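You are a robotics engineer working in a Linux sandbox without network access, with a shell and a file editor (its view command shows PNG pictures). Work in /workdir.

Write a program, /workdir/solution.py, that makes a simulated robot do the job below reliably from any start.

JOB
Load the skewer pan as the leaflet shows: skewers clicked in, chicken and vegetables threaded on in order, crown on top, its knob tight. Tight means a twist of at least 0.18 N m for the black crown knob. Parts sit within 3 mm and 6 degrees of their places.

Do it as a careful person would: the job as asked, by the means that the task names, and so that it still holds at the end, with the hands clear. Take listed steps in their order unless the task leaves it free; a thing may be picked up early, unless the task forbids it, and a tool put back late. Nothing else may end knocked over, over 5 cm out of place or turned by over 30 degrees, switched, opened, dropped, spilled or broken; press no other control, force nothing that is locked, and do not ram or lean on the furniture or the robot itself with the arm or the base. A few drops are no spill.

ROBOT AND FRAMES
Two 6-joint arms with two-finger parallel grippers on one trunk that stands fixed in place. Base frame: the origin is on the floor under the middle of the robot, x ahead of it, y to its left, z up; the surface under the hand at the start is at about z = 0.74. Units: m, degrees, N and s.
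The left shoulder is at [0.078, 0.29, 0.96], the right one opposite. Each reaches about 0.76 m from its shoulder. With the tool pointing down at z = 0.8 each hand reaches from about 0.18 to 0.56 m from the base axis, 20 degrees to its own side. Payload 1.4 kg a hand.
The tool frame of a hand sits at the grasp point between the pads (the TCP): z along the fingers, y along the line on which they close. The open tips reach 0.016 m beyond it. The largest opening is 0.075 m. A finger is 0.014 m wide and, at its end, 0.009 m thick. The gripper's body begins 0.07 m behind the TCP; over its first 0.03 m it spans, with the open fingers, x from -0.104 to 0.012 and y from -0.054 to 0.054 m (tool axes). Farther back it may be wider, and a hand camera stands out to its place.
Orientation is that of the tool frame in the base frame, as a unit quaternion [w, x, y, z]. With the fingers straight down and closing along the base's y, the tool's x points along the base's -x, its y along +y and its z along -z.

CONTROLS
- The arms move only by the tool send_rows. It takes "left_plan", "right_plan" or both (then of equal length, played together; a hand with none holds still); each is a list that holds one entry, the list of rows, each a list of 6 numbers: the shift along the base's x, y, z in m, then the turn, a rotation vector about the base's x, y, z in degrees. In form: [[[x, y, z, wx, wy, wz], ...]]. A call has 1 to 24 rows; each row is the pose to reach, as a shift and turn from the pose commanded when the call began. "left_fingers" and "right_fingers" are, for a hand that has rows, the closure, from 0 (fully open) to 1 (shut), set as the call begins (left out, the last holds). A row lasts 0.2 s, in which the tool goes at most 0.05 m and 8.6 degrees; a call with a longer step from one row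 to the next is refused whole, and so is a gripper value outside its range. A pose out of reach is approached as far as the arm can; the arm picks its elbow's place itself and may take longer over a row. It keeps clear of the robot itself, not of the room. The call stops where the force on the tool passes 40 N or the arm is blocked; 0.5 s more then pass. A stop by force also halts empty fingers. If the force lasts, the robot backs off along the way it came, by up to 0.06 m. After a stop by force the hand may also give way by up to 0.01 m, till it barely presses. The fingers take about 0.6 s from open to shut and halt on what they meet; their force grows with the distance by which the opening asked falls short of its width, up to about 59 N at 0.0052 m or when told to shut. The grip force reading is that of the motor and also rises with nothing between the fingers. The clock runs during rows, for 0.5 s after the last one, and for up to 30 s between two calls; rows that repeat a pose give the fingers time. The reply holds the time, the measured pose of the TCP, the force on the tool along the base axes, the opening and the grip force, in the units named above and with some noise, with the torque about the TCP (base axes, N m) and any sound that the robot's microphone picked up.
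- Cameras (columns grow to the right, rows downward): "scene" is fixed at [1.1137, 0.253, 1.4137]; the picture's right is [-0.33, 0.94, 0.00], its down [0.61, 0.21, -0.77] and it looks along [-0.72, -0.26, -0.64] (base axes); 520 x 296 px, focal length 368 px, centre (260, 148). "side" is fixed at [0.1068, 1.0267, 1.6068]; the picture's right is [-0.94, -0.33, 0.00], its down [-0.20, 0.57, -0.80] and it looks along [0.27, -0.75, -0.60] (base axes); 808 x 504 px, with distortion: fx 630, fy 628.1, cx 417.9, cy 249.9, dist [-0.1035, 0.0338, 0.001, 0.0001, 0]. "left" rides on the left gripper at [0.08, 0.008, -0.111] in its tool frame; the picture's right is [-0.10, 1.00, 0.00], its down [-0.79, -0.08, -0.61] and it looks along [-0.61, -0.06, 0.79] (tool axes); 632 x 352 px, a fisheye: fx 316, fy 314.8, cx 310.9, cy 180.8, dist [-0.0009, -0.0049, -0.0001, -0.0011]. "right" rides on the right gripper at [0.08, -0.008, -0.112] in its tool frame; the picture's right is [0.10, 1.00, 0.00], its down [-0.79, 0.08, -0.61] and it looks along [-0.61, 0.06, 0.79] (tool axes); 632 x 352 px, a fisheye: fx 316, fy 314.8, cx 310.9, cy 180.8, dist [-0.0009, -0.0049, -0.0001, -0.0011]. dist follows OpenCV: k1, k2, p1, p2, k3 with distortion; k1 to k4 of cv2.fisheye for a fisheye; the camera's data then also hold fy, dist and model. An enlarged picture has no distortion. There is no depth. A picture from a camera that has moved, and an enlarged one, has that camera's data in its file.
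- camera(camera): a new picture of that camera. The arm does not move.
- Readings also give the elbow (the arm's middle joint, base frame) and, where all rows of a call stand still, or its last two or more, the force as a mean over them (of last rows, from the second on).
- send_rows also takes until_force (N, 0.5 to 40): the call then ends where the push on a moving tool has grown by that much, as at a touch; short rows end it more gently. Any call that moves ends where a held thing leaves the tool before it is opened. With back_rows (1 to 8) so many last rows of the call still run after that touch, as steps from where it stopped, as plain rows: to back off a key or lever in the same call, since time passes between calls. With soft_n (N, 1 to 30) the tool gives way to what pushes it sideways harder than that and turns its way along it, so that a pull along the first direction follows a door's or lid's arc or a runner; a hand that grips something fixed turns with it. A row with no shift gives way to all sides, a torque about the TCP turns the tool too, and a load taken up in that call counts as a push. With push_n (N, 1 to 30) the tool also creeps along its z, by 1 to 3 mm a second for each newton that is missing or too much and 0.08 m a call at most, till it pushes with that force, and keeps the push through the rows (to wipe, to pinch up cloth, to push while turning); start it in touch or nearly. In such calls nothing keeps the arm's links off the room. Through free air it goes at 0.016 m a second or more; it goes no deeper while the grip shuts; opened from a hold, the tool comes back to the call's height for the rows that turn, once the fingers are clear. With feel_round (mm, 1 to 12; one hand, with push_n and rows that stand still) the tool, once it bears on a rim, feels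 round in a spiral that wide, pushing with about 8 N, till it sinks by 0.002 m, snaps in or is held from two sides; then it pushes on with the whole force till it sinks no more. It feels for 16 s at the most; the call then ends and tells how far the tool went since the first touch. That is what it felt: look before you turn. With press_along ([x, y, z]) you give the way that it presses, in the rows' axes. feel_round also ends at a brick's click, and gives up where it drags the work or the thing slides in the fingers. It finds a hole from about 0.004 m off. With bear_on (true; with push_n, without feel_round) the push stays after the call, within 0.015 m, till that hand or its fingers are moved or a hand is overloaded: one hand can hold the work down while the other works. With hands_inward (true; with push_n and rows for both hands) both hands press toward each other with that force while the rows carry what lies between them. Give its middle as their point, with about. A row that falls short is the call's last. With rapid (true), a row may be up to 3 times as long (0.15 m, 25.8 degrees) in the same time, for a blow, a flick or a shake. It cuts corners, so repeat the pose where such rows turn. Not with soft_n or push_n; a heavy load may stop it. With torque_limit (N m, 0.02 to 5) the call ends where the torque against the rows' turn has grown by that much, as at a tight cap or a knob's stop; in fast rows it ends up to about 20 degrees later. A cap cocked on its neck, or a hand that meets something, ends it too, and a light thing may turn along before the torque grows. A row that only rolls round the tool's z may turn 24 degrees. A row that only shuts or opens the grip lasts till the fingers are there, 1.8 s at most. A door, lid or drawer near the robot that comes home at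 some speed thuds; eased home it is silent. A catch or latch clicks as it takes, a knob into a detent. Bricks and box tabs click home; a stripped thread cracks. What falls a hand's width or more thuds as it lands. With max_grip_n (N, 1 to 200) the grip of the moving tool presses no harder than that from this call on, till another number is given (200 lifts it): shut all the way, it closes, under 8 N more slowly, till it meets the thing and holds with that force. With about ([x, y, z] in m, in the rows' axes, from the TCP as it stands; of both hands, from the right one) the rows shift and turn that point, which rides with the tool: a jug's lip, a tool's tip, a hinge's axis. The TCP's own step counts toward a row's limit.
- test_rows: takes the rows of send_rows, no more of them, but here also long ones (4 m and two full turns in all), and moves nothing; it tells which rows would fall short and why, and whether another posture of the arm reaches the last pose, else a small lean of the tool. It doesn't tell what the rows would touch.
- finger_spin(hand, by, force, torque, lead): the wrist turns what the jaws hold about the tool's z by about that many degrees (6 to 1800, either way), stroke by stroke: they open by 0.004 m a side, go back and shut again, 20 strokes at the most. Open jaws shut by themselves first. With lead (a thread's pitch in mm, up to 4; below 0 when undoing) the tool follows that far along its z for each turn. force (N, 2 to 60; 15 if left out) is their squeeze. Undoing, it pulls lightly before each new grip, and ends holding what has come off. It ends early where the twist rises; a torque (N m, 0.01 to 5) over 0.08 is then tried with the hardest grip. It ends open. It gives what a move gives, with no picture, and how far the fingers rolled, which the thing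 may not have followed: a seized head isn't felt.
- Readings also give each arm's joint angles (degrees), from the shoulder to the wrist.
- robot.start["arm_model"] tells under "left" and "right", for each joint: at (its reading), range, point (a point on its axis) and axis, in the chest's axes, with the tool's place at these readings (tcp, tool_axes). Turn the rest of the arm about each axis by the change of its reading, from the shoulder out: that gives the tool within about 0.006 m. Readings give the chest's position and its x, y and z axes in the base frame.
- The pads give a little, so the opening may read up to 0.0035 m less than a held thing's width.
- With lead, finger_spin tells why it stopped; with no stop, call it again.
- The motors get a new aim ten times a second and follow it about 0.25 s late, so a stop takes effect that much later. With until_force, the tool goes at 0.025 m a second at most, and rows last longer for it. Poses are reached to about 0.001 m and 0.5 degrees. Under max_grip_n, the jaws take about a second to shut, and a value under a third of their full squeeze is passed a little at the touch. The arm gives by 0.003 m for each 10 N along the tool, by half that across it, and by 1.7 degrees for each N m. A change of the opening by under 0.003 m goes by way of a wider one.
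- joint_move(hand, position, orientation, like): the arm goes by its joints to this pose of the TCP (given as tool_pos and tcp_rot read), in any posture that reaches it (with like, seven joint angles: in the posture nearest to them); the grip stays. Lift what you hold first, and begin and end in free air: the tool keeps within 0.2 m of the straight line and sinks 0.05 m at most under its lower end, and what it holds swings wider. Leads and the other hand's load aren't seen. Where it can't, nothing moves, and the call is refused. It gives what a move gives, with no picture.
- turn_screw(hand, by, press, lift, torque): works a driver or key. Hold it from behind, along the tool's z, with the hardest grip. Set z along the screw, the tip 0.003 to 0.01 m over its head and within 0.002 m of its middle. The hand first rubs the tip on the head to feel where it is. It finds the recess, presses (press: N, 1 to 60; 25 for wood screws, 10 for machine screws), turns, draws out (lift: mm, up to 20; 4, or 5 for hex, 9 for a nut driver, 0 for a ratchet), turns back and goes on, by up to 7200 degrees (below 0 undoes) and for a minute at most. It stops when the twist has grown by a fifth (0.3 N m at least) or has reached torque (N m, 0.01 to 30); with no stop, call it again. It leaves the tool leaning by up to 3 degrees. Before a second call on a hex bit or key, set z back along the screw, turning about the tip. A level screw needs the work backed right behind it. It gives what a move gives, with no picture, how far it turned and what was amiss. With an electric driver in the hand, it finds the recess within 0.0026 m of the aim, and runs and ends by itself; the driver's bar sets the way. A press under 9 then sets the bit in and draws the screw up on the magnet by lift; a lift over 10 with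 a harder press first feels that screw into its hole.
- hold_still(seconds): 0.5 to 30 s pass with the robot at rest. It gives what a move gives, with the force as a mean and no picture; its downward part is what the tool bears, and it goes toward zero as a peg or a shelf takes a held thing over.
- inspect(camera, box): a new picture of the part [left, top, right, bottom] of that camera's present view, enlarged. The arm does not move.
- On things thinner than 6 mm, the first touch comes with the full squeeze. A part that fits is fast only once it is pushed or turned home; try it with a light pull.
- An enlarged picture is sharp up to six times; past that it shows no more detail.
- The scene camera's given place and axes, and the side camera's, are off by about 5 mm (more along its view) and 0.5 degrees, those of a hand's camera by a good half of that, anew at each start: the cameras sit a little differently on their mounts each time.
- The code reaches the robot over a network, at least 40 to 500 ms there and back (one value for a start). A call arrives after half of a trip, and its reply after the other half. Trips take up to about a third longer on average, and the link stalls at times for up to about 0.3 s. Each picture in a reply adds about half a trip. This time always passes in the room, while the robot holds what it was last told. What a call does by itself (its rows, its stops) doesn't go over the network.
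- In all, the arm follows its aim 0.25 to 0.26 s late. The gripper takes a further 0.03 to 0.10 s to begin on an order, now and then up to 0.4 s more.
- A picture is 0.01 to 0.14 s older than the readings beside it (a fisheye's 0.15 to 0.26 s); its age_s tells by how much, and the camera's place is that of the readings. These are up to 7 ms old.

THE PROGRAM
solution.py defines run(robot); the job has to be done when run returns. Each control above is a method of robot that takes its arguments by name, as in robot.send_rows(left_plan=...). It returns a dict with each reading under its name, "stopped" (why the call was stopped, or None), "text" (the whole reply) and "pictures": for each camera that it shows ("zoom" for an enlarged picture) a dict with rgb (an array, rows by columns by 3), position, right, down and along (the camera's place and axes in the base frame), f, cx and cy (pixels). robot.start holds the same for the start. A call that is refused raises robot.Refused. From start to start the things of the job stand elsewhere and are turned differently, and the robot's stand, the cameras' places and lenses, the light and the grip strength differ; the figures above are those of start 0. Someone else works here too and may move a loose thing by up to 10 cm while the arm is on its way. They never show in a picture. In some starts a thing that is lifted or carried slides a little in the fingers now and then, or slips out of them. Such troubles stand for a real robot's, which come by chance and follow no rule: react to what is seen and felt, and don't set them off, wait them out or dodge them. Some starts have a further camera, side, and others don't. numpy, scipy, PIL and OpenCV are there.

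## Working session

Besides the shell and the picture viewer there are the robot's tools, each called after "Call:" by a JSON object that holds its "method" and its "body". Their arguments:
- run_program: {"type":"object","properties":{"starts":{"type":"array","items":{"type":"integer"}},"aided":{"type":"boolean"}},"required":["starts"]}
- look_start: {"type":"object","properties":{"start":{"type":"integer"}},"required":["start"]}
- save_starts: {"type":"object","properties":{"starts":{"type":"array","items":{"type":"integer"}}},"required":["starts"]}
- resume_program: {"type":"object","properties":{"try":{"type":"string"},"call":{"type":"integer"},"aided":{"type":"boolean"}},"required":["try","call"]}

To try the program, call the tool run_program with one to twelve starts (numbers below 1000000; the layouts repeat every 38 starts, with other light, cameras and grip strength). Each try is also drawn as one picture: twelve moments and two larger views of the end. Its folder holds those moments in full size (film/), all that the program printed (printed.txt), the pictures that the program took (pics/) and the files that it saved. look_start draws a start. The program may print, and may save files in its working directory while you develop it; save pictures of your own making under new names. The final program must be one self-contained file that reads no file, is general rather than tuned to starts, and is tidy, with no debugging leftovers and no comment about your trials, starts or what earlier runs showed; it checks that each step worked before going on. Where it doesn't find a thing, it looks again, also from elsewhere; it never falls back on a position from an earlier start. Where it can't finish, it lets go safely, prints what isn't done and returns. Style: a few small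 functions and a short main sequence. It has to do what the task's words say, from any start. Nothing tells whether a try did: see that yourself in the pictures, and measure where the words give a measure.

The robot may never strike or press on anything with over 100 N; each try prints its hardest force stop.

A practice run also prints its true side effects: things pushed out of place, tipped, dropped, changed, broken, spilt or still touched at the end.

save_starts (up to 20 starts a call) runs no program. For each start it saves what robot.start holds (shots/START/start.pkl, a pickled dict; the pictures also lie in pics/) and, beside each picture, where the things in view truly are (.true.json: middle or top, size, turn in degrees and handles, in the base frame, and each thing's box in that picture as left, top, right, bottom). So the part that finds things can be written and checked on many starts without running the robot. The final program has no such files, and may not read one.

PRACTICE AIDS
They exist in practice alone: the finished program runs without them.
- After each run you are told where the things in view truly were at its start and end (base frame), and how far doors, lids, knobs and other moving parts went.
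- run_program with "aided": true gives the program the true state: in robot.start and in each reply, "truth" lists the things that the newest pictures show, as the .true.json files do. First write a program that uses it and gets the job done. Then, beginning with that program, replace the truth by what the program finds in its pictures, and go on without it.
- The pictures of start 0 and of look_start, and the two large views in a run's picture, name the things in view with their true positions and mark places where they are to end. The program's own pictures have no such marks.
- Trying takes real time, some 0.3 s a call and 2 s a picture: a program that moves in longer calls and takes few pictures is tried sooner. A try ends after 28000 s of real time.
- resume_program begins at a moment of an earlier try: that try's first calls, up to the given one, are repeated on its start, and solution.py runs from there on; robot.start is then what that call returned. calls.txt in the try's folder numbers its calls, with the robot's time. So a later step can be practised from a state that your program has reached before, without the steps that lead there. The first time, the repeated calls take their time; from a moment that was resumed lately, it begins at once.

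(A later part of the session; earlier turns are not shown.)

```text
truly, at the start (base frame, m): skewer pan middle [0.479, -0.127, 0.821], turned -87.0 degrees; squash round middle [0.461, 0.14, 0.761], turned -36.0 degrees; chicken chunk middle [0.269, 0.417, 0.751], turned -54.0 degrees; courgette round middle [0.291, 0.172, 0.761], turned -3.0 degrees; carrot round middle [0.381, 0.319, 0.761], turned -33.0 degrees; courgette round middle [0.271, -0.007, 0.751], turned -143.0 degrees; chicken chunk middle [0.226, 0.285, 0.751], turned -117.0 degrees; courgette round middle [0.624, 0.223, 0.751], turned 96.0 degrees; squash round middle [0.363, 0.173, 0.761], turned -108.0 degrees; carrot round middle [0.544, 0.118, 0.751], turned -67.0 degrees; chicken chunk middle [0.554, 0.392, 0.751], turned -78.0 degrees; carrot round middle [0.542, 0.294, 0.751], turned 105.0 degrees; squash round middle [0.478, 0.057, 0.758], turned -95.0 degrees; three-armed crown middle [0.275, -0.317, 0.749], turned -8.0 degrees; steel skewer middle [0.281, -0.078, 0.823], turned -101.0 degrees; steel skewer middle [0.273, -0.122, 0.823], turned -101.0 degrees
truly, at the end (base frame, m): skewer pan middle [0.479, -0.127, 0.821], turned -87.0 degrees; squash round middle [0.461, 0.14, 0.761], turned -36.0 degrees; chicken chunk middle [0.269, 0.417, 0.751], turned -54.0 degrees; courgette round middle [0.291, 0.172, 0.761], turned -3.0 degrees; carrot round middle [0.381, 0.319, 0.761], turned -33.0 degrees; courgette round middle [0.271, -0.007, 0.751], turned -143.0 degrees; chicken chunk middle [0.226, 0.285, 0.751], turned -117.0 degrees; courgette round middle [0.624, 0.223, 0.751], turned 96.0 degrees; squash round middle [0.363, 0.173, 0.761], turned -108.0 degrees; carrot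 round middle [0.544, 0.118, 0.751], turned -67.0 degrees; chicken chunk middle [0.554, 0.392, 0.751], turned -78.0 degrees; carrot round middle [0.542, 0.294, 0.751], turned 105.0 degrees; squash round middle [0.478, 0.057, 0.758], turned -95.0 degrees; three-armed crown middle [0.275, -0.317, 0.749], turned -8.0 degrees; steel skewer middle [0.281, -0.078, 0.823], turned -101.0 degrees; steel skewer middle [0.273, -0.122, 0.823], turned -101.0 degrees
Traceback (most recent call last):
  File "solution.py", line 1837, in run
    take_stock(job)
    ~~~~~~~~~~^^^^^
  File "solution.py", line 1816, in take_stock
    survey(job)
    ~~~~~~^^^^^
  File "solution.py", line 1523, in survey
    find_pan(job)
    ~~~~~~~~^^^^^
  File "solution.py", line 1458, in find_pan
    if len(views) < 3 and (found := next(filter(None, (spot_pan(job, view) for view in overlooks(job, arm))), None)):
                                    ~~~~^^^^^^^^^^^^^^^^^^^^^^^^^^^^^^^^^^^^^^^^^^^^^^^^^^^^^^^^^^^^^^^^^^^^^^^^^^^
  File "solution.py", line 1458, in <genexpr>
    if len(views) < 3 and (found := next(filter(None, (spot_pan(job, view) for view in overlooks(job, arm))), None)):
                                                                                       ~~~~~~~~~^^^^^^^^^^
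  File "solution.py", line 1423, in overlooks
    yield overview(arm)
          ~~~~~~~~^^^^^
  File "solution.py", line 1427, in overview
    view = arm.look()
  File "solution.py", line 1888, in _look2
    v=_look(s,*a,**k);v.n=Spy.n;LOG.append(dict(n=Spy.n,zoom=bool(a),side=s.side,pos=v.pos,axes=v.axes,tool=s.pose(),gap=s.gap,q=s.links(),state=s.state.copy(),cov=s.cov.copy(),truth=Spy.me.last.get('truth')))
  File "solution.py", line 439, in look
    self.note(self.robot.camera(camera=self.side))
    ~~~~~~~~~^^^^^^^^^^^^^^^^^^^^^^^^^^^^^^^^^^^^^
  File "solution.py", line 277, in note
    self.q = np.array(reply[self.side + "_joint angles"])[JOINTS]
                      ~~~~~^^^^^^^^^^^^^^^^^^^^^^^^^^^^^
KeyError: 'right_joint angles'

start 47: the program crashed; ended at 8 s after 3 calls; force stops 0; side effects: none; picture: runs/041_start47/film.png
truly, at the start (base frame, m): skewer pan middle [0.589, -0.215, 0.821], turned -84.0 degrees; squash round middle [0.395, -0.001, 0.761], turned -90.0 degrees; chicken chunk middle [0.328, 0.274, 0.751], turned 86.0 degrees; courgette round middle [0.392, 0.085, 0.761], turned -32.0 degrees; carrot round middle [0.346, -0.093, 0.751], turned 104.0 degrees; courgette round middle [0.409, 0.321, 0.751], turned -111.0 degrees; chicken chunk middle [0.447, 0.207, 0.761], turned 72.0 degrees; courgette round middle [0.664, 0.016, 0.751], turned -174.0 degrees; squash round middle [0.474, -0.026, 0.761], turned 23.0 degrees; carrot round middle [0.498, 0.306, 0.751], turned -117.0 degrees; chicken chunk middle [0.716, 0.173, 0.751], turned 62.0 degrees; carrot round middle [0.667, 0.261, 0.751], turned -122.0 degrees; squash round middle [0.482, 0.062, 0.761], turned 116.0 degrees; three-armed crown middle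 [0.367, -0.375, 0.749], turned -4.0 degrees; steel skewer middle [0.406, -0.159, 0.823], turned -101.0 degrees; steel skewer middle [0.398, -0.203, 0.823], turned -101.0 degrees
truly, at the end (base frame, m): skewer pan middle [0.589, -0.215, 0.821], turned -84.0 degrees; squash round middle [0.395, -0.001, 0.761], turned -90.0 degrees; chicken chunk middle [0.328, 0.274, 0.751], turned 86.0 degrees; courgette round middle [0.392, 0.085, 0.761], turned -32.0 degrees; carrot round middle [0.346, -0.093, 0.751], turned 104.0 degrees; courgette round middle [0.409, 0.321, 0.751], turned -111.0 degrees; chicken chunk middle [0.447, 0.207, 0.761], turned 72.0 degrees; courgette round middle [0.664, 0.016, 0.751], turned -174.0 degrees; squash round middle [0.474, -0.026, 0.761], turned 23.0 degrees; carrot round middle [0.498, 0.306, 0.751], turned -117.0 degrees; chicken chunk middle [0.716, 0.173, 0.751], turned 62.0 degrees; carrot round middle [0.667, 0.261, 0.751], turned -122.0 degrees; squash round middle [0.482, 0.062, 0.761], turned 116.0 degrees; three-armed crown middle [0.367, -0.375, 0.749], turned -4.0 degrees; steel skewer middle [0.406, -0.159, 0.823], turned -101.0 degrees; steel skewer middle [0.398, -0.203, 0.823], turned -101.0 degrees
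Traceback (most recent call last):
  File "solution.py", line 1837, in run
    take_stock(job)
    ~~~~~~~~~~^^^^^
  File "solution.py", line 1816, in take_stock
    survey(job)
    ~~~~~~^^^^^
  File "solution.py", line 1523, in survey
    find_pan(job)
    ~~~~~~~~^^^^^
  File "solution.py", line 1458, in find_pan
    if len(views) < 3 and (found := next(filter(None, (spot_pan(job, view) for view in overlooks(job, arm))), None)):
                                    ~~~~^^^^^^^^^^^^^^^^^^^^^^^^^^^^^^^^^^^^^^^^^^^^^^^^^^^^^^^^^^^^^^^^^^^^^^^^^^^
  File "solution.py", line 1458, in <genexpr>
    if len(views) < 3 and (found := next(filter(None, (spot_pan(job, view) for view in overlooks(job, arm))), None)):
                                                                                       ~~~~~~~~~^^^^^^^^^^
  File "solution.py", line 1423, in overlooks
    yield overview(arm)
          ~~~~~~~~^^^^^
  File "solution.py", line 1427, in overview
    view = arm.look()
  File "solution.py", line 1888, in _look2
    v=_look(s,*a,**k);v.n=Spy.n;LOG.append(dict(n=Spy.n,zoom=bool(a),side=s.side,pos=v.pos,axes=v.axes,tool=s.pose(),gap=s.gap,q=s.links(),state=s.state.copy(),cov=s.cov.copy(),truth=Spy.me.last.get('truth')))
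  File "solution.py", line 439, in look
    self.note(self.robot.camera(camera=self.side))
    ~~~~~~~~~^^^^^^^^^^^^^^^^^^^^^^^^^^^^^^^^^^^^^
  File "solution.py", line 277, in note
    self.q = np.array(reply[self.side + "_joint angles"])[JOINTS]
                      ~~~~~^^^^^^^^^^^^^^^^^^^^^^^^^^^^^
KeyError: 'right_joint angles'

start 48: the program crashed; ended at 10 s after 4 calls; force stops 0; side effects: none; picture: runs/041_start48/film.png
truly, at the start (base frame, m): skewer pan middle [0.541, -0.233, 0.821], turned -93.0 degrees; squash round middle [0.365, 0.174, 0.761], turned -25.0 degrees; chicken chunk middle [0.486, 0.098, 0.761], turned -79.0 degrees; courgette round middle [0.275, -0.026, 0.751], turned -76.0 degrees; carrot round middle [0.592, -0.041, 0.751], turned 135.0 degrees; courgette round middle [0.498, 0.033, 0.761], turned -12.0 degrees; chicken chunk middle [0.26, 0.227, 0.751], turned -42.0 degrees; courgette round middle [0.607, 0.04, 0.751], turned 90.0 degrees; squash round middle [0.423, 0.005, 0.761], turned 21.0 degrees; carrot round middle [0.514, 0.276, 0.757], turned 131.0 degrees; chicken chunk middle [0.711, 0.155, 0.751], turned 115.0 degrees; carrot round middle [0.528, -0.057, 0.751], turned -179.0 degrees; squash round middle [0.354, 0.309, 0.751], turned 121.0 degrees; three-armed crown middle [0.354, -0.376, 0.749], turned -88.0 degrees; steel skewer middle [0.368, -0.123, 0.823], turned -121.0 degrees; steel skewer middle [0.345, -0.162, 0.823], turned -121.0 degrees
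truly, at the end (base frame, m): skewer pan middle [0.541, -0.233, 0.821], turned -93.0 degrees; squash round middle [0.365, 0.174, 0.761], turned -25.0 degrees; chicken chunk middle [0.486, 0.098, 0.761], turned -79.0 degrees; courgette round middle [0.275, -0.026, 0.751], turned -76.0 degrees; carrot round middle [0.592, -0.041, 0.751], turned 135.0 degrees; courgette round middle [0.498, 0.033, 0.761], turned -12.0 degrees; chicken chunk middle [0.26, 0.227, 0.751], turned -42.0 degrees; courgette round middle [0.607, 0.04, 0.751], turned 90.0 degrees; squash round middle [0.423, 0.005, 0.761], turned 21.0 degrees; carrot round middle [0.514, 0.276, 0.757], turned 131.0 degrees; chicken chunk middle [0.711, 0.155, 0.751], turned 115.0 degrees; carrot round middle [0.528, -0.057, 0.751], turned -179.0 degrees; squash round middle [0.354, 0.309, 0.751], turned 121.0 degrees; three-armed crown middle [0.354, -0.376, 0.749], turned -88.0 degrees; steel skewer middle [0.368, -0.123, 0.823], turned -121.0 degrees; steel skewer middle [0.345, -0.162, 0.823], turned -121.0 degrees
Traceback (most recent call last):
  File "solution.py", line 1837, in run
    take_stock(job)
    ~~~~~~~~~~^^^^^
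  File "solution.py", line 1816, in take_stock
    survey(job)
    ~~~~~~^^^^^
  File "solution.py", line 1523, in survey
    find_pan(job)
    ~~~~~~~~^^^^^
  File "solution.py", line 1458, in find_pan
    if len(views) < 3 and (found := next(filter(None, (spot_pan(job, view) for view in overlooks(job, arm))), None)):
                                    ~~~~^^^^^^^^^^^^^^^^^^^^^^^^^^^^^^^^^^^^^^^^^^^^^^^^^^^^^^^^^^^^^^^^^^^^^^^^^^^
  File "solution.py", line 1458, in <genexpr>
    if len(views) < 3 and (found := next(filter(None, (spot_pan(job, view) for view in overlooks(job, arm))), None)):
                                                                                       ~~~~~~~~~^^^^^^^^^^
  File "solution.py", line 1423, in overlooks
    yield overview(arm)
          ~~~~~~~~^^^^^
  File "solution.py", line 1427, in overview
    view = arm.look()
  File "solution.py", line 1888, in _look2
    v=_look(s,*a,**k);v.n=Spy.n;LOG.append(dict(n=Spy.n,zoom=bool(a),side=s.side,pos=v.pos,axes=v.axes,tool=s.pose(),gap=s.gap,q=s.links(),state=s.state.copy(),cov=s.cov.copy(),truth=Spy.me.last.get('truth')))
  File "solution.py", line 439, in look
    self.note(self.robot.camera(camera=self.side))
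    ~~~~~~~~~^^^^^^^^^^^^^^^^^^^^^^^^^^^^^^^^^^^^^
  File "solution.py", line 277, in note
    self.q = np.array(reply[self.side + "_joint angles"])[JOINTS]
                      ~~~~~^^^^^^^^^^^^^^^^^^^^^^^^^^^^^
KeyError: 'right_joint angles'

start 49: the program crashed; ended at 12 s after 4 calls; force stops 0; side effects: none; picture: runs/041_start49/film.png
truly, at the start (base frame, m): skewer pan middle [0.484, -0.231, 0.821], turned -88.0 degrees; squash round middle [0.389, -0.023, 0.761], turned -116.0 degrees; chicken chunk middle [0.308, 0.313, 0.751], turned -8.0 degrees; courgette round middle [0.307, 0.211, 0.761], turned -175.0 degrees; carrot round middle [0.551, 0.063, 0.751], turned -75.0 degrees; courgette round middle [0.342, 0.114, 0.761], turned -63.0 degrees; chicken chunk middle [0.43, 0.06, 0.761], turned 103.0 degrees; courgette round middle [0.395, 0.243, 0.761], turned -50.0 degrees; squash round middle [0.634, 0.122, 0.751], turned -29.0 degrees; carrot round middle [0.348, -0.096, 0.751], turned -90.0 degrees; chicken chunk middle [0.552, -0.043, 0.751], turned -64.0 degrees; carrot round middle [0.227, 0.224, 0.751], turned -179.0 degrees; squash round middle [0.501, 0.293, 0.751], turned -127.0 degrees; three-armed crown middle [0.275, -0.368, 0.749], turned -94.0 degrees; steel skewer middle [0.248, -0.077, 0.823], turned -89.0 degrees; steel skewer middle [0.248, -0.122, 0.823], turned -89.0 degrees
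truly, at the end (base frame, m): skewer pan middle [0.484, -0.231, 0.821], turned -88.0 degrees; squash round middle [0.389, -0.023, 0.761], turned -116.0 degrees; chicken chunk middle [0.308, 0.313, 0.751], turned -8.0 degrees; courgette round middle [0.307, 0.211, 0.761], turned -175.0 degrees; carrot round middle [0.551, 0.063, 0.751], turned -75.0 degrees; courgette round middle [0.342, 0.114, 0.761], turned -63.0 degrees; chicken chunk middle [0.43, 0.06, 0.761], turned 103.0 degrees; courgette round middle [0.395, 0.243, 0.761], turned -50.0 degrees; squash round middle [0.634, 0.122, 0.751], turned -29.0 degrees; carrot round middle [0.348, -0.096, 0.751], turned -90.0 degrees; chicken chunk middle [0.552, -0.043, 0.751], turned -64.0 degrees; carrot round middle [0.227, 0.224, 0.751], turned -179.0 degrees; squash round middle [0.501, 0.293, 0.751], turned -127.0 degrees; three-armed crown middle [0.275, -0.368, 0.749], turned -94.0 degrees; steel skewer middle [0.248, -0.077, 0.823], turned -89.0 degrees; steel skewer middle [0.248, -0.122, 0.823], turned -89.0 degrees
Traceback (most recent call last):
  File "solution.py", line 1837, in run
    take_stock(job)
    ~~~~~~~~~~^^^^^
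  File "solution.py", line 1816, in take_stock
    survey(job)
    ~~~~~~^^^^^
  File "solution.py", line 1523, in survey
    find_pan(job)
    ~~~~~~~~^^^^^
  File "solution.py", line 1458, in find_pan
    if len(views) < 3 and (found := next(filter(None, (spot_pan(job, view) for view in overlooks(job, arm))), None)):
                                    ~~~~^^^^^^^^^^^^^^^^^^^^^^^^^^^^^^^^^^^^^^^^^^^^^^^^^^^^^^^^^^^^^^^^^^^^^^^^^^^
  File "solution.py", line 1458, in <genexpr>
    if len(views) < 3 and (found := next(filter(None, (spot_pan(job, view) for view in overlooks(job, arm))), None)):
                                                                                       ~~~~~~~~~^^^^^^^^^^
  File "solution.py", line 1423, in overlooks
    yield overview(arm)
          ~~~~~~~~^^^^^
  File "solution.py", line 1427, in overview
    view = arm.look()
  File "solution.py", line 1888, in _look2
    v=_look(s,*a,**k);v.n=Spy.n;LOG.append(dict(n=Spy.n,zoom=bool(a),side=s.side,pos=v.pos,axes=v.axes,tool=s.pose(),gap=s.gap,q=s.links(),state=s.state.copy(),cov=s.cov.copy(),truth=Spy.me.last.get('truth')))
  File "solution.py", line 439, in look
    self.note(self.robot.camera(camera=self.side))
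    ~~~~~~~~~^^^^^^^^^^^^^^^^^^^^^^^^^^^^^^^^^^^^^
  File "solution.py", line 277, in note
    self.q = np.array(reply[self.side + "_joint angles"])[JOINTS]
                      ~~~~~^^^^^^^^^^^^^^^^^^^^^^^^^^^^^
KeyError: 'right_joint angles'

start 50: the program crashed; ended at 14 s after 6 calls; force stops 0; side effects: none; picture: runs/041_start50/film.png
truly, at the start (base frame, m): skewer pan middle [0.547, -0.09, 0.821], turned -99.0 degrees; squash round middle [0.489, 0.265, 0.761], turned -80.0 degrees; chicken chunk middle [0.378, 0.346, 0.761], turned 2.0 degrees; courgette round middle [0.609, 0.107, 0.751], turned 106.0 degrees; carrot round middle [0.272, 0.376, 0.751], turned 118.0 degrees; courgette round middle [0.346, 0.066, 0.751], turned 107.0 degrees; chicken chunk middle [0.413, 0.229, 0.761], turned 43.0 degrees; courgette round middle [0.295, 0.304, 0.757], turned -138.0 degrees; squash round middle [0.602, 0.281, 0.751], turned 50.0 degrees; carrot round middle [0.496, 0.089, 0.751], turned -85.0 degrees; chicken chunk middle [0.309, 0.465, 0.751], turned -45.0 degrees; carrot round middle [0.273, 0.095, 0.751], turned 41.0 degrees; squash round middle [0.54, 0.418, 0.758], turned 87.0 degrees; three-armed crown middle [0.343, -0.228, 0.749], turned -89.0 degrees; steel skewer middle [0.374, -0.006, 0.823], turned -82.0 degrees; steel skewer middle [0.38, -0.051, 0.823], turned -82.0 degrees
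truly, at the end (base frame, m): skewer pan middle [0.547, -0.09, 0.821], turned -99.0 degrees; squash round middle [0.489, 0.265, 0.761], turned -80.0 degrees; chicken chunk middle [0.378, 0.346, 0.761], turned 2.0 degrees; courgette round middle [0.609, 0.107, 0.751], turned 106.0 degrees; carrot round middle [0.272, 0.376, 0.751], turned 118.0 degrees; courgette round middle [0.346, 0.066, 0.751], turned 107.0 degrees; chicken chunk middle [0.413, 0.229, 0.761], turned 43.0 degrees; courgette round middle [0.295, 0.304, 0.757], turned -138.0 degrees; squash round middle [0.602, 0.281, 0.751], turned 50.0 degrees; carrot round middle [0.496, 0.089, 0.751], turned -85.0 degrees; chicken chunk middle [0.309, 0.465, 0.751], turned -45.0 degrees; carrot round middle [0.273, 0.095, 0.751], turned 41.0 degrees; squash round middle [0.54, 0.418, 0.758], turned 87.0 degrees; three-armed crown middle [0.343, -0.228, 0.749], turned -89.0 degrees; steel skewer middle [0.374, -0.006, 0.823], turned -82.0 degrees; steel skewer middle [0.38, -0.051, 0.823], turned -82.0 degrees
Traceback (most recent call last):
  File "solution.py", line 1837, in run
    take_stock(job)
    ~~~~~~~~~~^^^^^
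  File "solution.py", line 1816, in take_stock
    survey(job)
    ~~~~~~^^^^^
  File "solution.py", line 1523, in survey
    find_pan(job)
    ~~~~~~~~^^^^^
  File "solution.py", line 1458, in find_pan
    if len(views) < 3 and (found := next(filter(None, (spot_pan(job, view) for view in overlooks(job, arm))), None)):
                                    ~~~~^^^^^^^^^^^^^^^^^^^^^^^^^^^^^^^^^^^^^^^^^^^^^^^^^^^^^^^^^^^^^^^^^^^^^^^^^^^
  File "solution.py", line 1458, in <genexpr>
    if len(views) < 3 and (found := next(filter(None, (spot_pan(job, view) for view in overlooks(job, arm))), None)):
                                                                                       ~~~~~~~~~^^^^^^^^^^
  File "solution.py", line 1423, in overlooks
    yield overview(arm)
          ~~~~~~~~^^^^^
  File "solution.py", line 1427, in overview
    view = arm.look()
  File "solution.py", line 1888, in _look2
    v=_look(s,*a,**k);v.n=Spy.n;LOG.append(dict(n=Spy.n,zoom=bool(a),side=s.side,pos=v.pos,axes=v.axes,tool=s.pose(),gap=s.gap,q=s.links(),state=s.state.copy(),cov=s.cov.copy(),truth=Spy.me.last.get('truth')))
  File "solution.py", line 439, in look
    self.note(self.robot.camera(camera=self.side))
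    ~~~~~~~~~^^^^^^^^^^^^^^^^^^^^^^^^^^^^^^^^^^^^^
  File "solution.py", line 277, in note
    self.q = np.array(reply[self.side + "_joint angles"])[JOINTS]
                      ~~~~~^^^^^^^^^^^^^^^^^^^^^^^^^^^^^
KeyError: 'right_joint angles'

start 51: the program crashed; ended at 12 s after 4 calls; force stops 0; side effects: none; picture: runs/041_start51/film.png
truly, at the start (base frame, m): skewer pan middle [0.499, -0.177, 0.821], turned -105.0 degrees; squash round middle [0.559, 0.078, 0.751], turned -172.0 degrees; chicken chunk middle [0.354, 0.361, 0.751], turned -70.0 degrees; courgette round middle [0.46, 0.151, 0.761], turned 74.0 degrees; carrot round middle [0.334, -0.081, 0.751], turned -166.0 degrees; courgette round middle [0.264, 0.328, 0.757], turned -105.0 degrees; chicken chunk middle [0.424, 0.085, 0.761], turned 144.0 degrees; courgette round middle [0.552, 0.345, 0.751], turned 157.0 degrees; squash round middle [0.346, 0.099, 0.761], turned 115.0 degrees; carrot round middle [0.231, 0.215, 0.751], turned 81.0 degrees; chicken chunk middle [0.427, 0.017, 0.761], turned 19.0 degrees; carrot round middle [0.582, 0.174, 0.751], turned -146.0 degrees; squash round middle [0.226, 0.116, 0.751], turned -81.0 degrees; three-armed crown middle [0.26, -0.295, 0.749], turned 25.0 degrees; steel skewer middle [0.258, -0.067, 0.823], turned -95.0 degrees; steel skewer middle [0.254, -0.111, 0.823], turned -95.0 degrees
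truly, at the end (base frame, m): skewer pan middle [0.499, -0.177, 0.821], turned -105.0 degrees; squash round middle [0.559, 0.078, 0.751], turned -172.0 degrees; chicken chunk middle [0.354, 0.361, 0.751], turned -70.0 degrees; courgette round middle [0.46, 0.151, 0.761], turned 74.0 degrees; carrot round middle [0.334, -0.081, 0.751], turned -166.0 degrees; courgette round middle [0.264, 0.328, 0.757], turned -105.0 degrees; chicken chunk middle [0.424, 0.085, 0.761], turned 144.0 degrees; courgette round middle [0.552, 0.345, 0.751], turned 157.0 degrees; squash round middle [0.346, 0.099, 0.761], turned 115.0 degrees; carrot round middle [0.231, 0.215, 0.751], turned 81.0 degrees; chicken chunk middle [0.427, 0.017, 0.761], turned 19.0 degrees; carrot round middle [0.582, 0.174, 0.751], turned -146.0 degrees; squash round middle [0.226, 0.116, 0.751], turned -81.0 degrees; three-armed crown middle [0.26, -0.295, 0.749], turned 25.0 degrees; steel skewer middle [0.258, -0.067, 0.823], turned -95.0 degrees; steel skewer middle [0.254, -0.111, 0.823], turned -95.0 degrees
Traceback (most recent call last):
  File "solution.py", line 1837, in run
    take_stock(job)
    ~~~~~~~~~~^^^^^
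  File "solution.py", line 1816, in take_stock
    survey(job)
    ~~~~~~^^^^^
  File "solution.py", line 1523, in survey
    find_pan(job)
    ~~~~~~~~^^^^^
  File "solution.py", line 1458, in find_pan
    if len(views) < 3 and (found := next(filter(None, (spot_pan(job, view) for view in overlooks(job, arm))), None)):
                                    ~~~~^^^^^^^^^^^^^^^^^^^^^^^^^^^^^^^^^^^^^^^^^^^^^^^^^^^^^^^^^^^^^^^^^^^^^^^^^^^
  File "solution.py", line 1458, in <genexpr>
    if len(views) < 3 and (found := next(filter(None, (spot_pan(job, view) for view in overlooks(job, arm))), None)):
                                                                                       ~~~~~~~~~^^^^^^^^^^
  File "solution.py", line 1423, in overlooks
    yield overview(arm)
          ~~~~~~~~^^^^^
  File "solution.py", line 1427, in overview
    view = arm.look()
  File "solution.py", line 1888, in _look2
    v=_look(s,*a,**k);v.n=Spy.n;LOG.append(dict(n=Spy.n,zoom=bool(a),side=s.side,pos=v.pos,axes=v.axes,tool=s.pose(),gap=s.gap,q=s.links(),state=s.state.copy(),cov=s.cov.copy(),truth=Spy.me.last.get('truth')))
  File "solution.py", line 439, in look
    self.note(self.robot.camera(camera=self.side))
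    ~~~~~~~~~^^^^^^^^^^^^^^^^^^^^^^^^^^^^^^^^^^^^^
  File "solution.py", line 277, in note
    self.q = np.array(reply[self.side + "_joint angles"])[JOINTS]
                      ~~~~~^^^^^^^^^^^^^^^^^^^^^^^^^^^^^
KeyError: 'right_joint angles'
```

```bash
cd /workdir && cat src/c_arm.py && cat src/dbg.py && cat mk.sh
```

```text
# ---------------------------------------------------------------- arms

JOINTS = [0, 1, 3, 4, 5, 6]
FRICTION = np.array([0.38, 1.35, 1.05, 1.2, 1.0, 0.8])
BACKLASH = np.array([0.18, 0.08, 0.05, 0.12, 0.17, 0.2])
STIFFNESS = np.radians([80, 80, 80, 10, 10, 10])
SLACK = np.array([0.5, 0, 0, 0, 1, 1])
OPENING, PADS = 0.075, 0.008


def finger(side, gap):
    """Corners of a finger in the tool frame, with a small margin."""
    corners = np.array([[0.005, -0.001, 0.021], [-0.005, -0.001, 0.021], [0.005, 0.006, 0.021],
                        [0.012, -0.001, -0.07], [0.012, 0.03, -0.055], [-0.06, -0.001, -0.06],
                        [-0.06, 0.02, -0.06], [0.012, 0.03, -0.07]])
    return (corners + [0, gap / 2, 0]) * [1, side, 1]


def eased(path):
    """The path without its first point, with a long last step drawn out."""
    shares = [0.6, 0.9] if np.abs(path[-1] - path[-2]).max() > 2.5 else []
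    return path[1:-1] + [path[-2] + share * (path[-1] - path[-2]) for share in shares] + path[-1:]


class Arm:
    """One arm, with what has been learnt about how its true pose differs from its readings.

    state: joint offsets (6), shift of the base (3), shift and turn of the camera on its mount (6), and the
    pan's x, y and turn, which is the landmark for all of these.
    """

    def __init__(self, robot, side):
        self.robot, self.side, self.heard, self.held, self.grey = robot, side, [], None, None
        model, chest = robot.start["arm_model"][side], np.array(robot.start["chest position"])
        self.axes, self.points = unit(np.array(model["axis"])[JOINTS]), np.array(model["point"])[JOINTS] + chest
        self.zero, self.limits = np.array(model["at"])[JOINTS], np.array(model["range"])[JOINTS].T
        self.zero_tool = np.array(model["tcp"]) + chest, Rotation.from_matrix(np.array(model["tool_axes"]).T).as_matrix()
        self.base = self.points[0] * FLAT
        self.note(robot.start)
        self.aim, self.way, self.skew, self.opening = self.q.copy(), np.zeros(6), np.zeros(6), OPENING
        self.friction, self.doubt, self.lag, self.calibrated = FRICTION.copy(), np.ones(6), np.zeros(6), False
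        self.lens = picture = robot.start["pictures"][side]
        pos, rot, _ = self.forward(self.q)
        axes = Rotation.from_matrix(np.column_stack([picture[key] for key in ("right", "down", "along")]))
        self.mount = (np.array(picture["position"]) - pos) @ rot, rot.T @ axes.as_matrix()
        self.state = np.zeros(18)
        self.middle = self.solve(self.base * [1, 0.7, 0] + [0.32, 0, 0.92], attitude(0, 0))
        slopes = np.eye(18)
        slopes[6:9, :6] = -self.forward(self.middle)[2][:3] * np.pi / 180
        spread = [0.7, 1.2, 1.8, 2.5, 1.8, 2.5] + [0.004] * 3 + [0.002] * 3 + [0.006] * 3 + [0] * 3
        self.cov = slopes * np.square(spread) @ slopes.T
        self.first_cov = self.cov.copy()

    def note(self, reply):
        self.reply = reply
        self.heard += re.findall("snap|pop", " ".join(re.findall("^heard.*", reply.get("text", ""), re.MULTILINE)))
        self.q = np.array(reply[self.side + "_joint angles"])[JOINTS]
        self.gap = reply[self.side + "_finger_gap"]

    def expect_pan(self, pos, rot, doubt):
        self.state[15:], self.cov[15:], self.cov[:, 15:] = [*pos[:2], bearing(rot[:, 0])], 0, 0
        self.cov[15:, 15:] = np.diag([doubt, doubt, 1 + 100 * doubt]) ** 2

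    def forward(self, q):
        """Tool position, tool axes and Jacobian at joint angles q, as the readings have them."""
        rot, shift, axes, points = np.eye(3), np.zeros(3), [], []
        for axis, point, angle in zip(self.axes, self.points, np.radians(q - self.zero)):
            axes.append(rot @ axis)
            points.append(rot @ point + shift)
            step = turn(axis * angle)
            shift, rot = shift + rot @ (point - step @ point), rot @ step
        pos = rot @ self.zero_tool[0] + shift
        return pos, rot @ self.zero_tool[1], np.hstack([np.cross(axes, pos - points), axes]).T

    def links(self):
        """Best guess of the true joint angles."""
        return self.q - BACKLASH * self.way + self.state[:6] + self.skew

    def pose(self, q=None):
        pos, rot, _ = self.forward(self.links() if q is None else q)
        return pos + self.state[6:9], rot

    def camera(self, state, q):
        pos, rot, _ = self.forward(q + state[:6])
        return pos + state[6:9] + rot @ (self.mount[0] + state[9:12]), rot @ turn(state[12:15]) @ self.mount[1]

    def solve(self, pos, rot, q=None, margin=6.0, bend=None):
        """True joint angles for a pose, or None if it is out of reach; the elbow keeps some bend."""
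        q, limits = self.links() if q is None else q, self.limits + self.state[:6] + [[margin], [-margin]]
        limits[0, 2] = bend or 22 + 2 * margin
        for _ in range(16):
            at, axes, jacobian = self.forward(q)
            error = np.r_[pos - self.state[6:9] - at, turn_of(rot @ axes.T)]
            if np.abs(error).max() < 5e-5:
                return q
            step = np.degrees(np.linalg.solve(jacobian.T @ jacobian + 1e-6 * np.eye(6), jacobian.T @ error))
            q, last = np.clip(q + step * min(1, 25 / np.abs(step).max()), *limits), q
            if np.abs(q - last).max() < 0.02 * min(25, np.abs(step).max()):
                break
        return None

    def send(self, aims, **options):
        """Play joint aims as rows, split up as the limits of a row and a call require."""
        rows, aims = [self.aim], list(aims)
        while aims:
            (p0, r0, _), (p1, r1, _) = self.forward(rows[-1]), self.forward(aims[0])
            if length(p1 - p0) > 0.049 or np.degrees(length(turn_of(r1 @ r0.T))) > 8.4:
                aims.insert(0, (rows[-1] + aims[0]) / 2)
            else:
                rows.append(aims.pop(0))
        for first in range(1, len(rows), 24):
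            pos, rot, _ = self.forward(self.aim)
            poses = [self.forward(q) for q in rows[first:first + 24]]
            options[self.side + "_plan"] = [[[*(p - pos), *np.degrees(turn_of(r @ rot.T))] for p, r, _ in poses]]
            options[self.side + "_fingers"] = float(np.clip(1 - self.opening / OPENING, 0, 1))
            self.note(self.robot.send_rows(**options))
            self.aim = rows[first:first + 24][-1]
            if self.reply["stopped"]:
                self.resume()
                raise Trouble("the %s arm was stopped: %s" % (self.side, self.reply["stopped"]))
            if "out of reach" in self.reply["text"]:
                trace_arm(self, "REACH %s" % np.array(rows[first:first + 24])[:, 2])
                self.doubt = np.full(6, 30.0)

    def resume(self):
        """Take up control again after a move that the robot has steered or ended by itself."""
        self.aim, self.doubt = self.q.copy(), np.full(6, 30.0)

    def lead(self, q):
        """How far each motor's aim must be ahead of its reading to keep it moving; more under a load."""
        load = 1 + np.array([0, 2.2, 0, 0, 0, 0]) * (length((self.forward(q)[0] - self.base) * FLAT) - 0.45)
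        return self.friction * load * self.way

    def follow(self, path, push=0.0, free=True, **options):
        """Pass through true joint angles, pushing down with a force; a free move teaches the friction."""
        aims, at, aim, run = [], self.links(), self.aim, np.zeros(6)
        self.lag = self.lag * (not free)
        for q in path:
            moves = ((q - at) * self.way > 0.02) | (np.abs(q - at) > 0.12)
            way = np.where(moves, np.sign(q - at), self.way)
            run = run * (way == self.way) + np.abs(q - at) * moves
            self.way, at = way, np.where(moves, q, at)
            wanted = at - self.state[:6] - self.skew + BACKLASH * way + self.lead(q) + self.lag
            aim = np.where(moves | (not free), wanted, aim)
            aims.append(aim - push * self.forward(q)[2][2] / STIFFNESS)
        before = self.q
        self.send(aims + aims[-1:], **options)
        if free:
            moved = (run > 0.5) & (np.abs(self.q - before) > 0.3) | (self.doubt > 5) & (run > 3)
            if np.abs((self.aim - self.q - self.lead(self.q)) * moved).max() > 2:
                trace_arm(self, "LATE %s" % ((self.aim - self.q - self.lead(self.q)) * moved))
                self.send([self.aim] * 4)
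            miss = (self.aim - self.q - self.lead(self.q)) * moved
            gain = self.doubt / (self.doubt + 2)
            self.aim = self.aim - gain * miss
            self.friction += 0.12 * np.clip(miss * (1 - gain), -0.4, 0.4) * self.way
            self.doubt = self.doubt * (1 - gain * moved) + 0.06

    def swing(self, *stations):
        """Go through joint angles by the joints, slowing down at the end."""
        path = [self.links()]
        for q in stations:
            count = int(np.abs(q - path[-1]).max() / 6.5) + 1
            path += list(np.linspace(path[-1], q, count + 1)[1:])
        self.skew = np.zeros(6)
        self.follow(eased(path))

    def straight(self, pos, rot, step=0.035, start=None):
        """Joint angles along a straight line."""
        q = self.links() if start is None else start
        p0, r0, _ = self.forward(q)
        p0, swing, path = p0 + self.state[6:9], turn_of(rot @ r0.T), []
        count = int(max(length(pos - p0) / step, np.degrees(length(swing)) / 6.5)) + 1
        for share in np.arange(1, count + 1) / count:
            q = self.solve(p0 + (pos - p0) * share, turn(swing * share) @ r0, q, margin=0.0)
            if q is None:
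                raise Trouble("the %s arm does not reach %s" % (self.side, np.round(pos, 2)))
            path.append(q)
        return path

    def go(self, pos, rot, step=0.035, **options):
        self.follow(eased([self.links()] + self.straight(pos, rot, step)), **options)

    def lower(self, pos, rot):
        """Come down on a pose, each time in the same way, and learn by how much the joints then fall short."""
        *path, top = self.straight(pos + way_out(rot) * 0.02, rot)
        path += [top - SLACK, top] + self.straight(pos, rot, 0.0042, top)
        self.follow(path, free=False)
        self.lag = np.clip(self.lag + 0.6 * (path[-1] - self.links()), -1, 1)

    def grip(self, opening, **options):
        self.opening = opening
        self.send([self.aim], **options)

    def view(self, picture):
        view = View(picture, *self.camera(self.state, self.links() - self.state[:6]))
        pos, rot = self.pose()
        body = np.array([[x, y, z] for x in (-0.06, 0.014) for y in (-0.055, 0.055) for z in (-0.064, -0.1)])
        for corners in finger(1, self.gap), finger(-1, self.gap), body:
            view.hide(corners @ rot.T + pos)
        for height in BEAM[1:]:
            if view.pos[2] > height:
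                view.clear *= view.point(np.indices(view.clear.shape[::-1]).T, height)[..., 0] > BEAM[0] + 0.027
        return view

    def box(self, point, radius):
        """The part of the camera's picture that shows what lies within radius of a point."""
        whole = self.view(self.lens)
        size = np.array(whole.rgb.shape[1::-1])
        half = np.clip(radius * whole.f[0] / length(point - whole.pos), 50, size[1] / 2)
        middle = np.clip(whole.pixels(point), half, size - half)
        return [int(value) for value in (*(middle - half), *(middle + half))]

    def look(self, point=None, radius=0.03):
        """A new picture with the arm at rest; given a point, an enlarged one of what lies within radius of it."""
        for _ in range(4):
            before = self.q
            if point is None:
                self.note(self.robot.camera(camera=self.side))
            else:
                self.note(self.robot.inspect(camera=self.side, box=self.box(point, radius)))
            picture = self.reply["pictures"][self.side if point is None else "zoom"]
            if np.abs(self.q - before).max() < 0.35:
                self.q = (self.q + before) / 2
                break
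            trace_arm(self, "DRIFT %s" % (self.q - before))
            self.note(self.robot.hold_still(seconds=0.5))
        return self.view(picture)

# ---- dev only
import pickle,os
np.set_printoptions(suppress=True,linewidth=220,precision=1,floatmode='fixed')
_N=[0]
def overlay(view,shape,pos,rot,im=None,col=(0,255,0)):
    sc=2 if view.fisheye is not None else 1
    if im is None:
        im=cv2.resize(view.rgb[:,:,::-1],None,fx=sc,fy=sc,interpolation=cv2.INTER_CUBIC)
        m=cv2.resize(view.clear,None,fx=sc,fy=sc,interpolation=cv2.INTER_NEAREST)<.5;im[m]=(im[m]*[1,.75,.75]).astype(np.uint8)
    px=view.pixels(shape((view.pos-pos)@rot)[:,0]@rot.T+pos)
    for u,v in np.clip((px+.5)*sc-.5,-99,1999): cv2.circle(im,(int(u*16),int(v*16)),18,col,-1,cv2.LINE_AA,4)
    return im
def trace(tag,view,shape,pos,rot,support):
    _N[0]+=1;im=overlay(view,shape,pos,rot);cv2.putText(im,'%d %s %.2f'%(_N[0],tag,support),(5,25),0,.8,(0,255,255),2)
    cv2.imwrite(OUT+'t%03d_%s.jpg'%(_N[0],tag),im,[cv2.IMWRITE_JPEG_QUALITY,85])
    print('  [%d]'%_N[0],tag,'%.2f'%support,pos*1000,np.degrees(turn_of(rot)))
OUT=''
def show(A,tag='',p=None,R=None):
    r=A.reply;h=A.side;a,b=A.pose()
    print(tag,'t',r['clock'],*(['err',(a-p)*1000] if p is not None else ['p',a*1000]),*([np.degrees(turn_of(b@R.T))] if R is not None else []),'F',r[h+'_wrist_force'],'gap',A.gap,sounds(r))
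def sounds(r): return [l for l in r['text'].split('\n') if l.strip() and not l.startswith(('left_','right_','clock','chest','truth','taken','stops so far','left joints','right joints')) and 'cx and cy' not in l and 'picture' not in l and 'pics/' not in l]
def things(r,name): return [t for t in r.get('truth',[]) if name in t['name']]
def pan_truth(r):
    pan=things(r,'pan')[0];y=np.radians(pan['yaw']);return np.array([*(np.array(pan['centre'][:2])-0.0335*np.array([np.cos(y),np.sin(y)])),0.74]),pan['yaw']
LOG=[]
class Spy:
    n=0
    def __init__(s,robot): s.r=robot;s.start=robot.start;s.Refused=robot.Refused;s.last=robot.start;Spy.me=s
    def __getattr__(s,k):
        f=getattr(s.r,k)
        def g(**kw):
            r=f(**kw);Spy.n+=1
            if r.get('truth'): s.last=r;TRUE.update({(t['name'],round(t['centre'][0],2),round(t['centre'][1],2)):t for t in r['truth']})
            if sounds(r): print('   SOUND',Spy.n,sounds(r))
            return r
        return g
_look=Arm.look
def _look2(s,*a,**k):
    v=_look(s,*a,**k);v.n=Spy.n;LOG.append(dict(n=Spy.n,zoom=bool(a),side=s.side,pos=v.pos,axes=v.axes,tool=s.pose(),gap=s.gap,q=s.links(),state=s.state.copy(),cov=s.cov.copy(),truth=Spy.me.last.get('truth')))
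    pickle.dump(LOG,open(OUT+'views.pkl','wb'));return v
Arm.look=_look2
def trace_arm(A,tag,p=None,R=None): show(A,'  '+tag,p,R)
def trace_hold(A,seat):
    p,r=A.pose();print('  hold t',A.reply['clock'],'off',offset(A,seat)*1000,'tilt',(r@A.held.rot[:,2])[:2]*57.3,'in hand',A.held.pos*1000,'F',A.reply[A.side+'_wrist_force'],'gap',A.gap)
def true_parts(robot):
    """Parts from the start's truth (aided experiments)."""
    T=robot.start['truth'];out=[]
    for t in T:
        c=np.array(t['centre']);k=t['name'].split()[0]
        if k in FOOD: out.append(Part(k,c-UP*.011))
        if 'crown' in t['name']: out.append(Part('crown',at_height(c-.0155*towards(t['yaw']+90),TABLE),spin(t['yaw'])))
    sk=[np.array(t['centre']) for t in T if 'steel' in t['name']]
    a,b=sorted(sk,key=lambda p:-p[1])[:2];out.append(Part('block',at_height(b,TABLE),spin(bearing(a-b)-90)))
    out+=[Part('skewer',at_height(p,TABLE+BLOCK_TOP)) for p in (a,b,2*b-a)]
    return out
def calib(job,A,robot):
    robot.camera(camera='scene');c,yaw=pan_truth(robot.last)
    A.state[15:]=[*c[:2],yaw];A.cov[15:,15:]=np.diag([.01,.01,3])**2
    rad=bearing(c-A.base)
    for h,l,z in ((0,10,1.0),(-45,0,.97),(-15,30,1.0),(45,0,.97),(15,20,1.08)):
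        for more in range(0,40,5):
            p,r=viewpoint(A,c+UP*.03,attitude(rad+h,l+more),z);q=A.solve(p,r,A.middle)
            if q is not None and length((p-A.base)*FLAT)>.17: A.swing(q);ok=sight_pan(job, A, A.look());break
    print(ok,A.state[:6],A.state[6:12]*1000,np.degrees(A.state[12:15]),(A.state[15:17]-c[:2])*1000,A.state[17]-yaw)
def lh(r): return (round(np.degrees(np.arcsin(-r[2,0]))),round(bearing(-r[:,0]))) if r is not None else None
def trace_plan(tag,rots): print('plan',tag,[lh(r) for r in rots])
def trace_peaks(ch,shape,best): print('  peaks',getattr(getattr(shape,'__self__',0),'kind','pan'),[(np.round(ch.points[c][:2],2).tolist(),round(float(best[c]),2)) for c in ch.peaks(best,.15,3)])
def trace_tint(*t): print('  tint',np.array(t)*100)
def trace_parts(job):
    T=list(TRUE.values());out=[]
    for p in job.parts:
        d=[length((np.array(t['centre'])-p.pos)*FLAT) for t in T if p.kind in t['name']]
        out.append('%s %.2f t%d %s'%(p.kind[:4],p.support,p.tilt(),'%d'%(min(d)*1000) if d else np.round(p.pos[:2]*1000)))
    print('PARTS',len(out),out)
    pickle.dump(dict(parts=[(p.kind,p.pos,p.rot,p.support) for p in job.parts],states=(job.left.state,job.right.state)),open(OUT+'survey%d.pkl'%(1+sum(f.startswith('survey') for f in os.listdir(OUT or '.'))),'wb'))
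TRUE={}
_print=print
def print(*a):
    with open(OUT+'log.txt','a') as f: _print(*a,file=f)
#!/bin/bash
cd /workdir; cat src/[a-z]_*.py src/dbg.py ${1:-exp.py} > solution.py; python -c "import ast;ast.parse(open('solution.py').read())"
```

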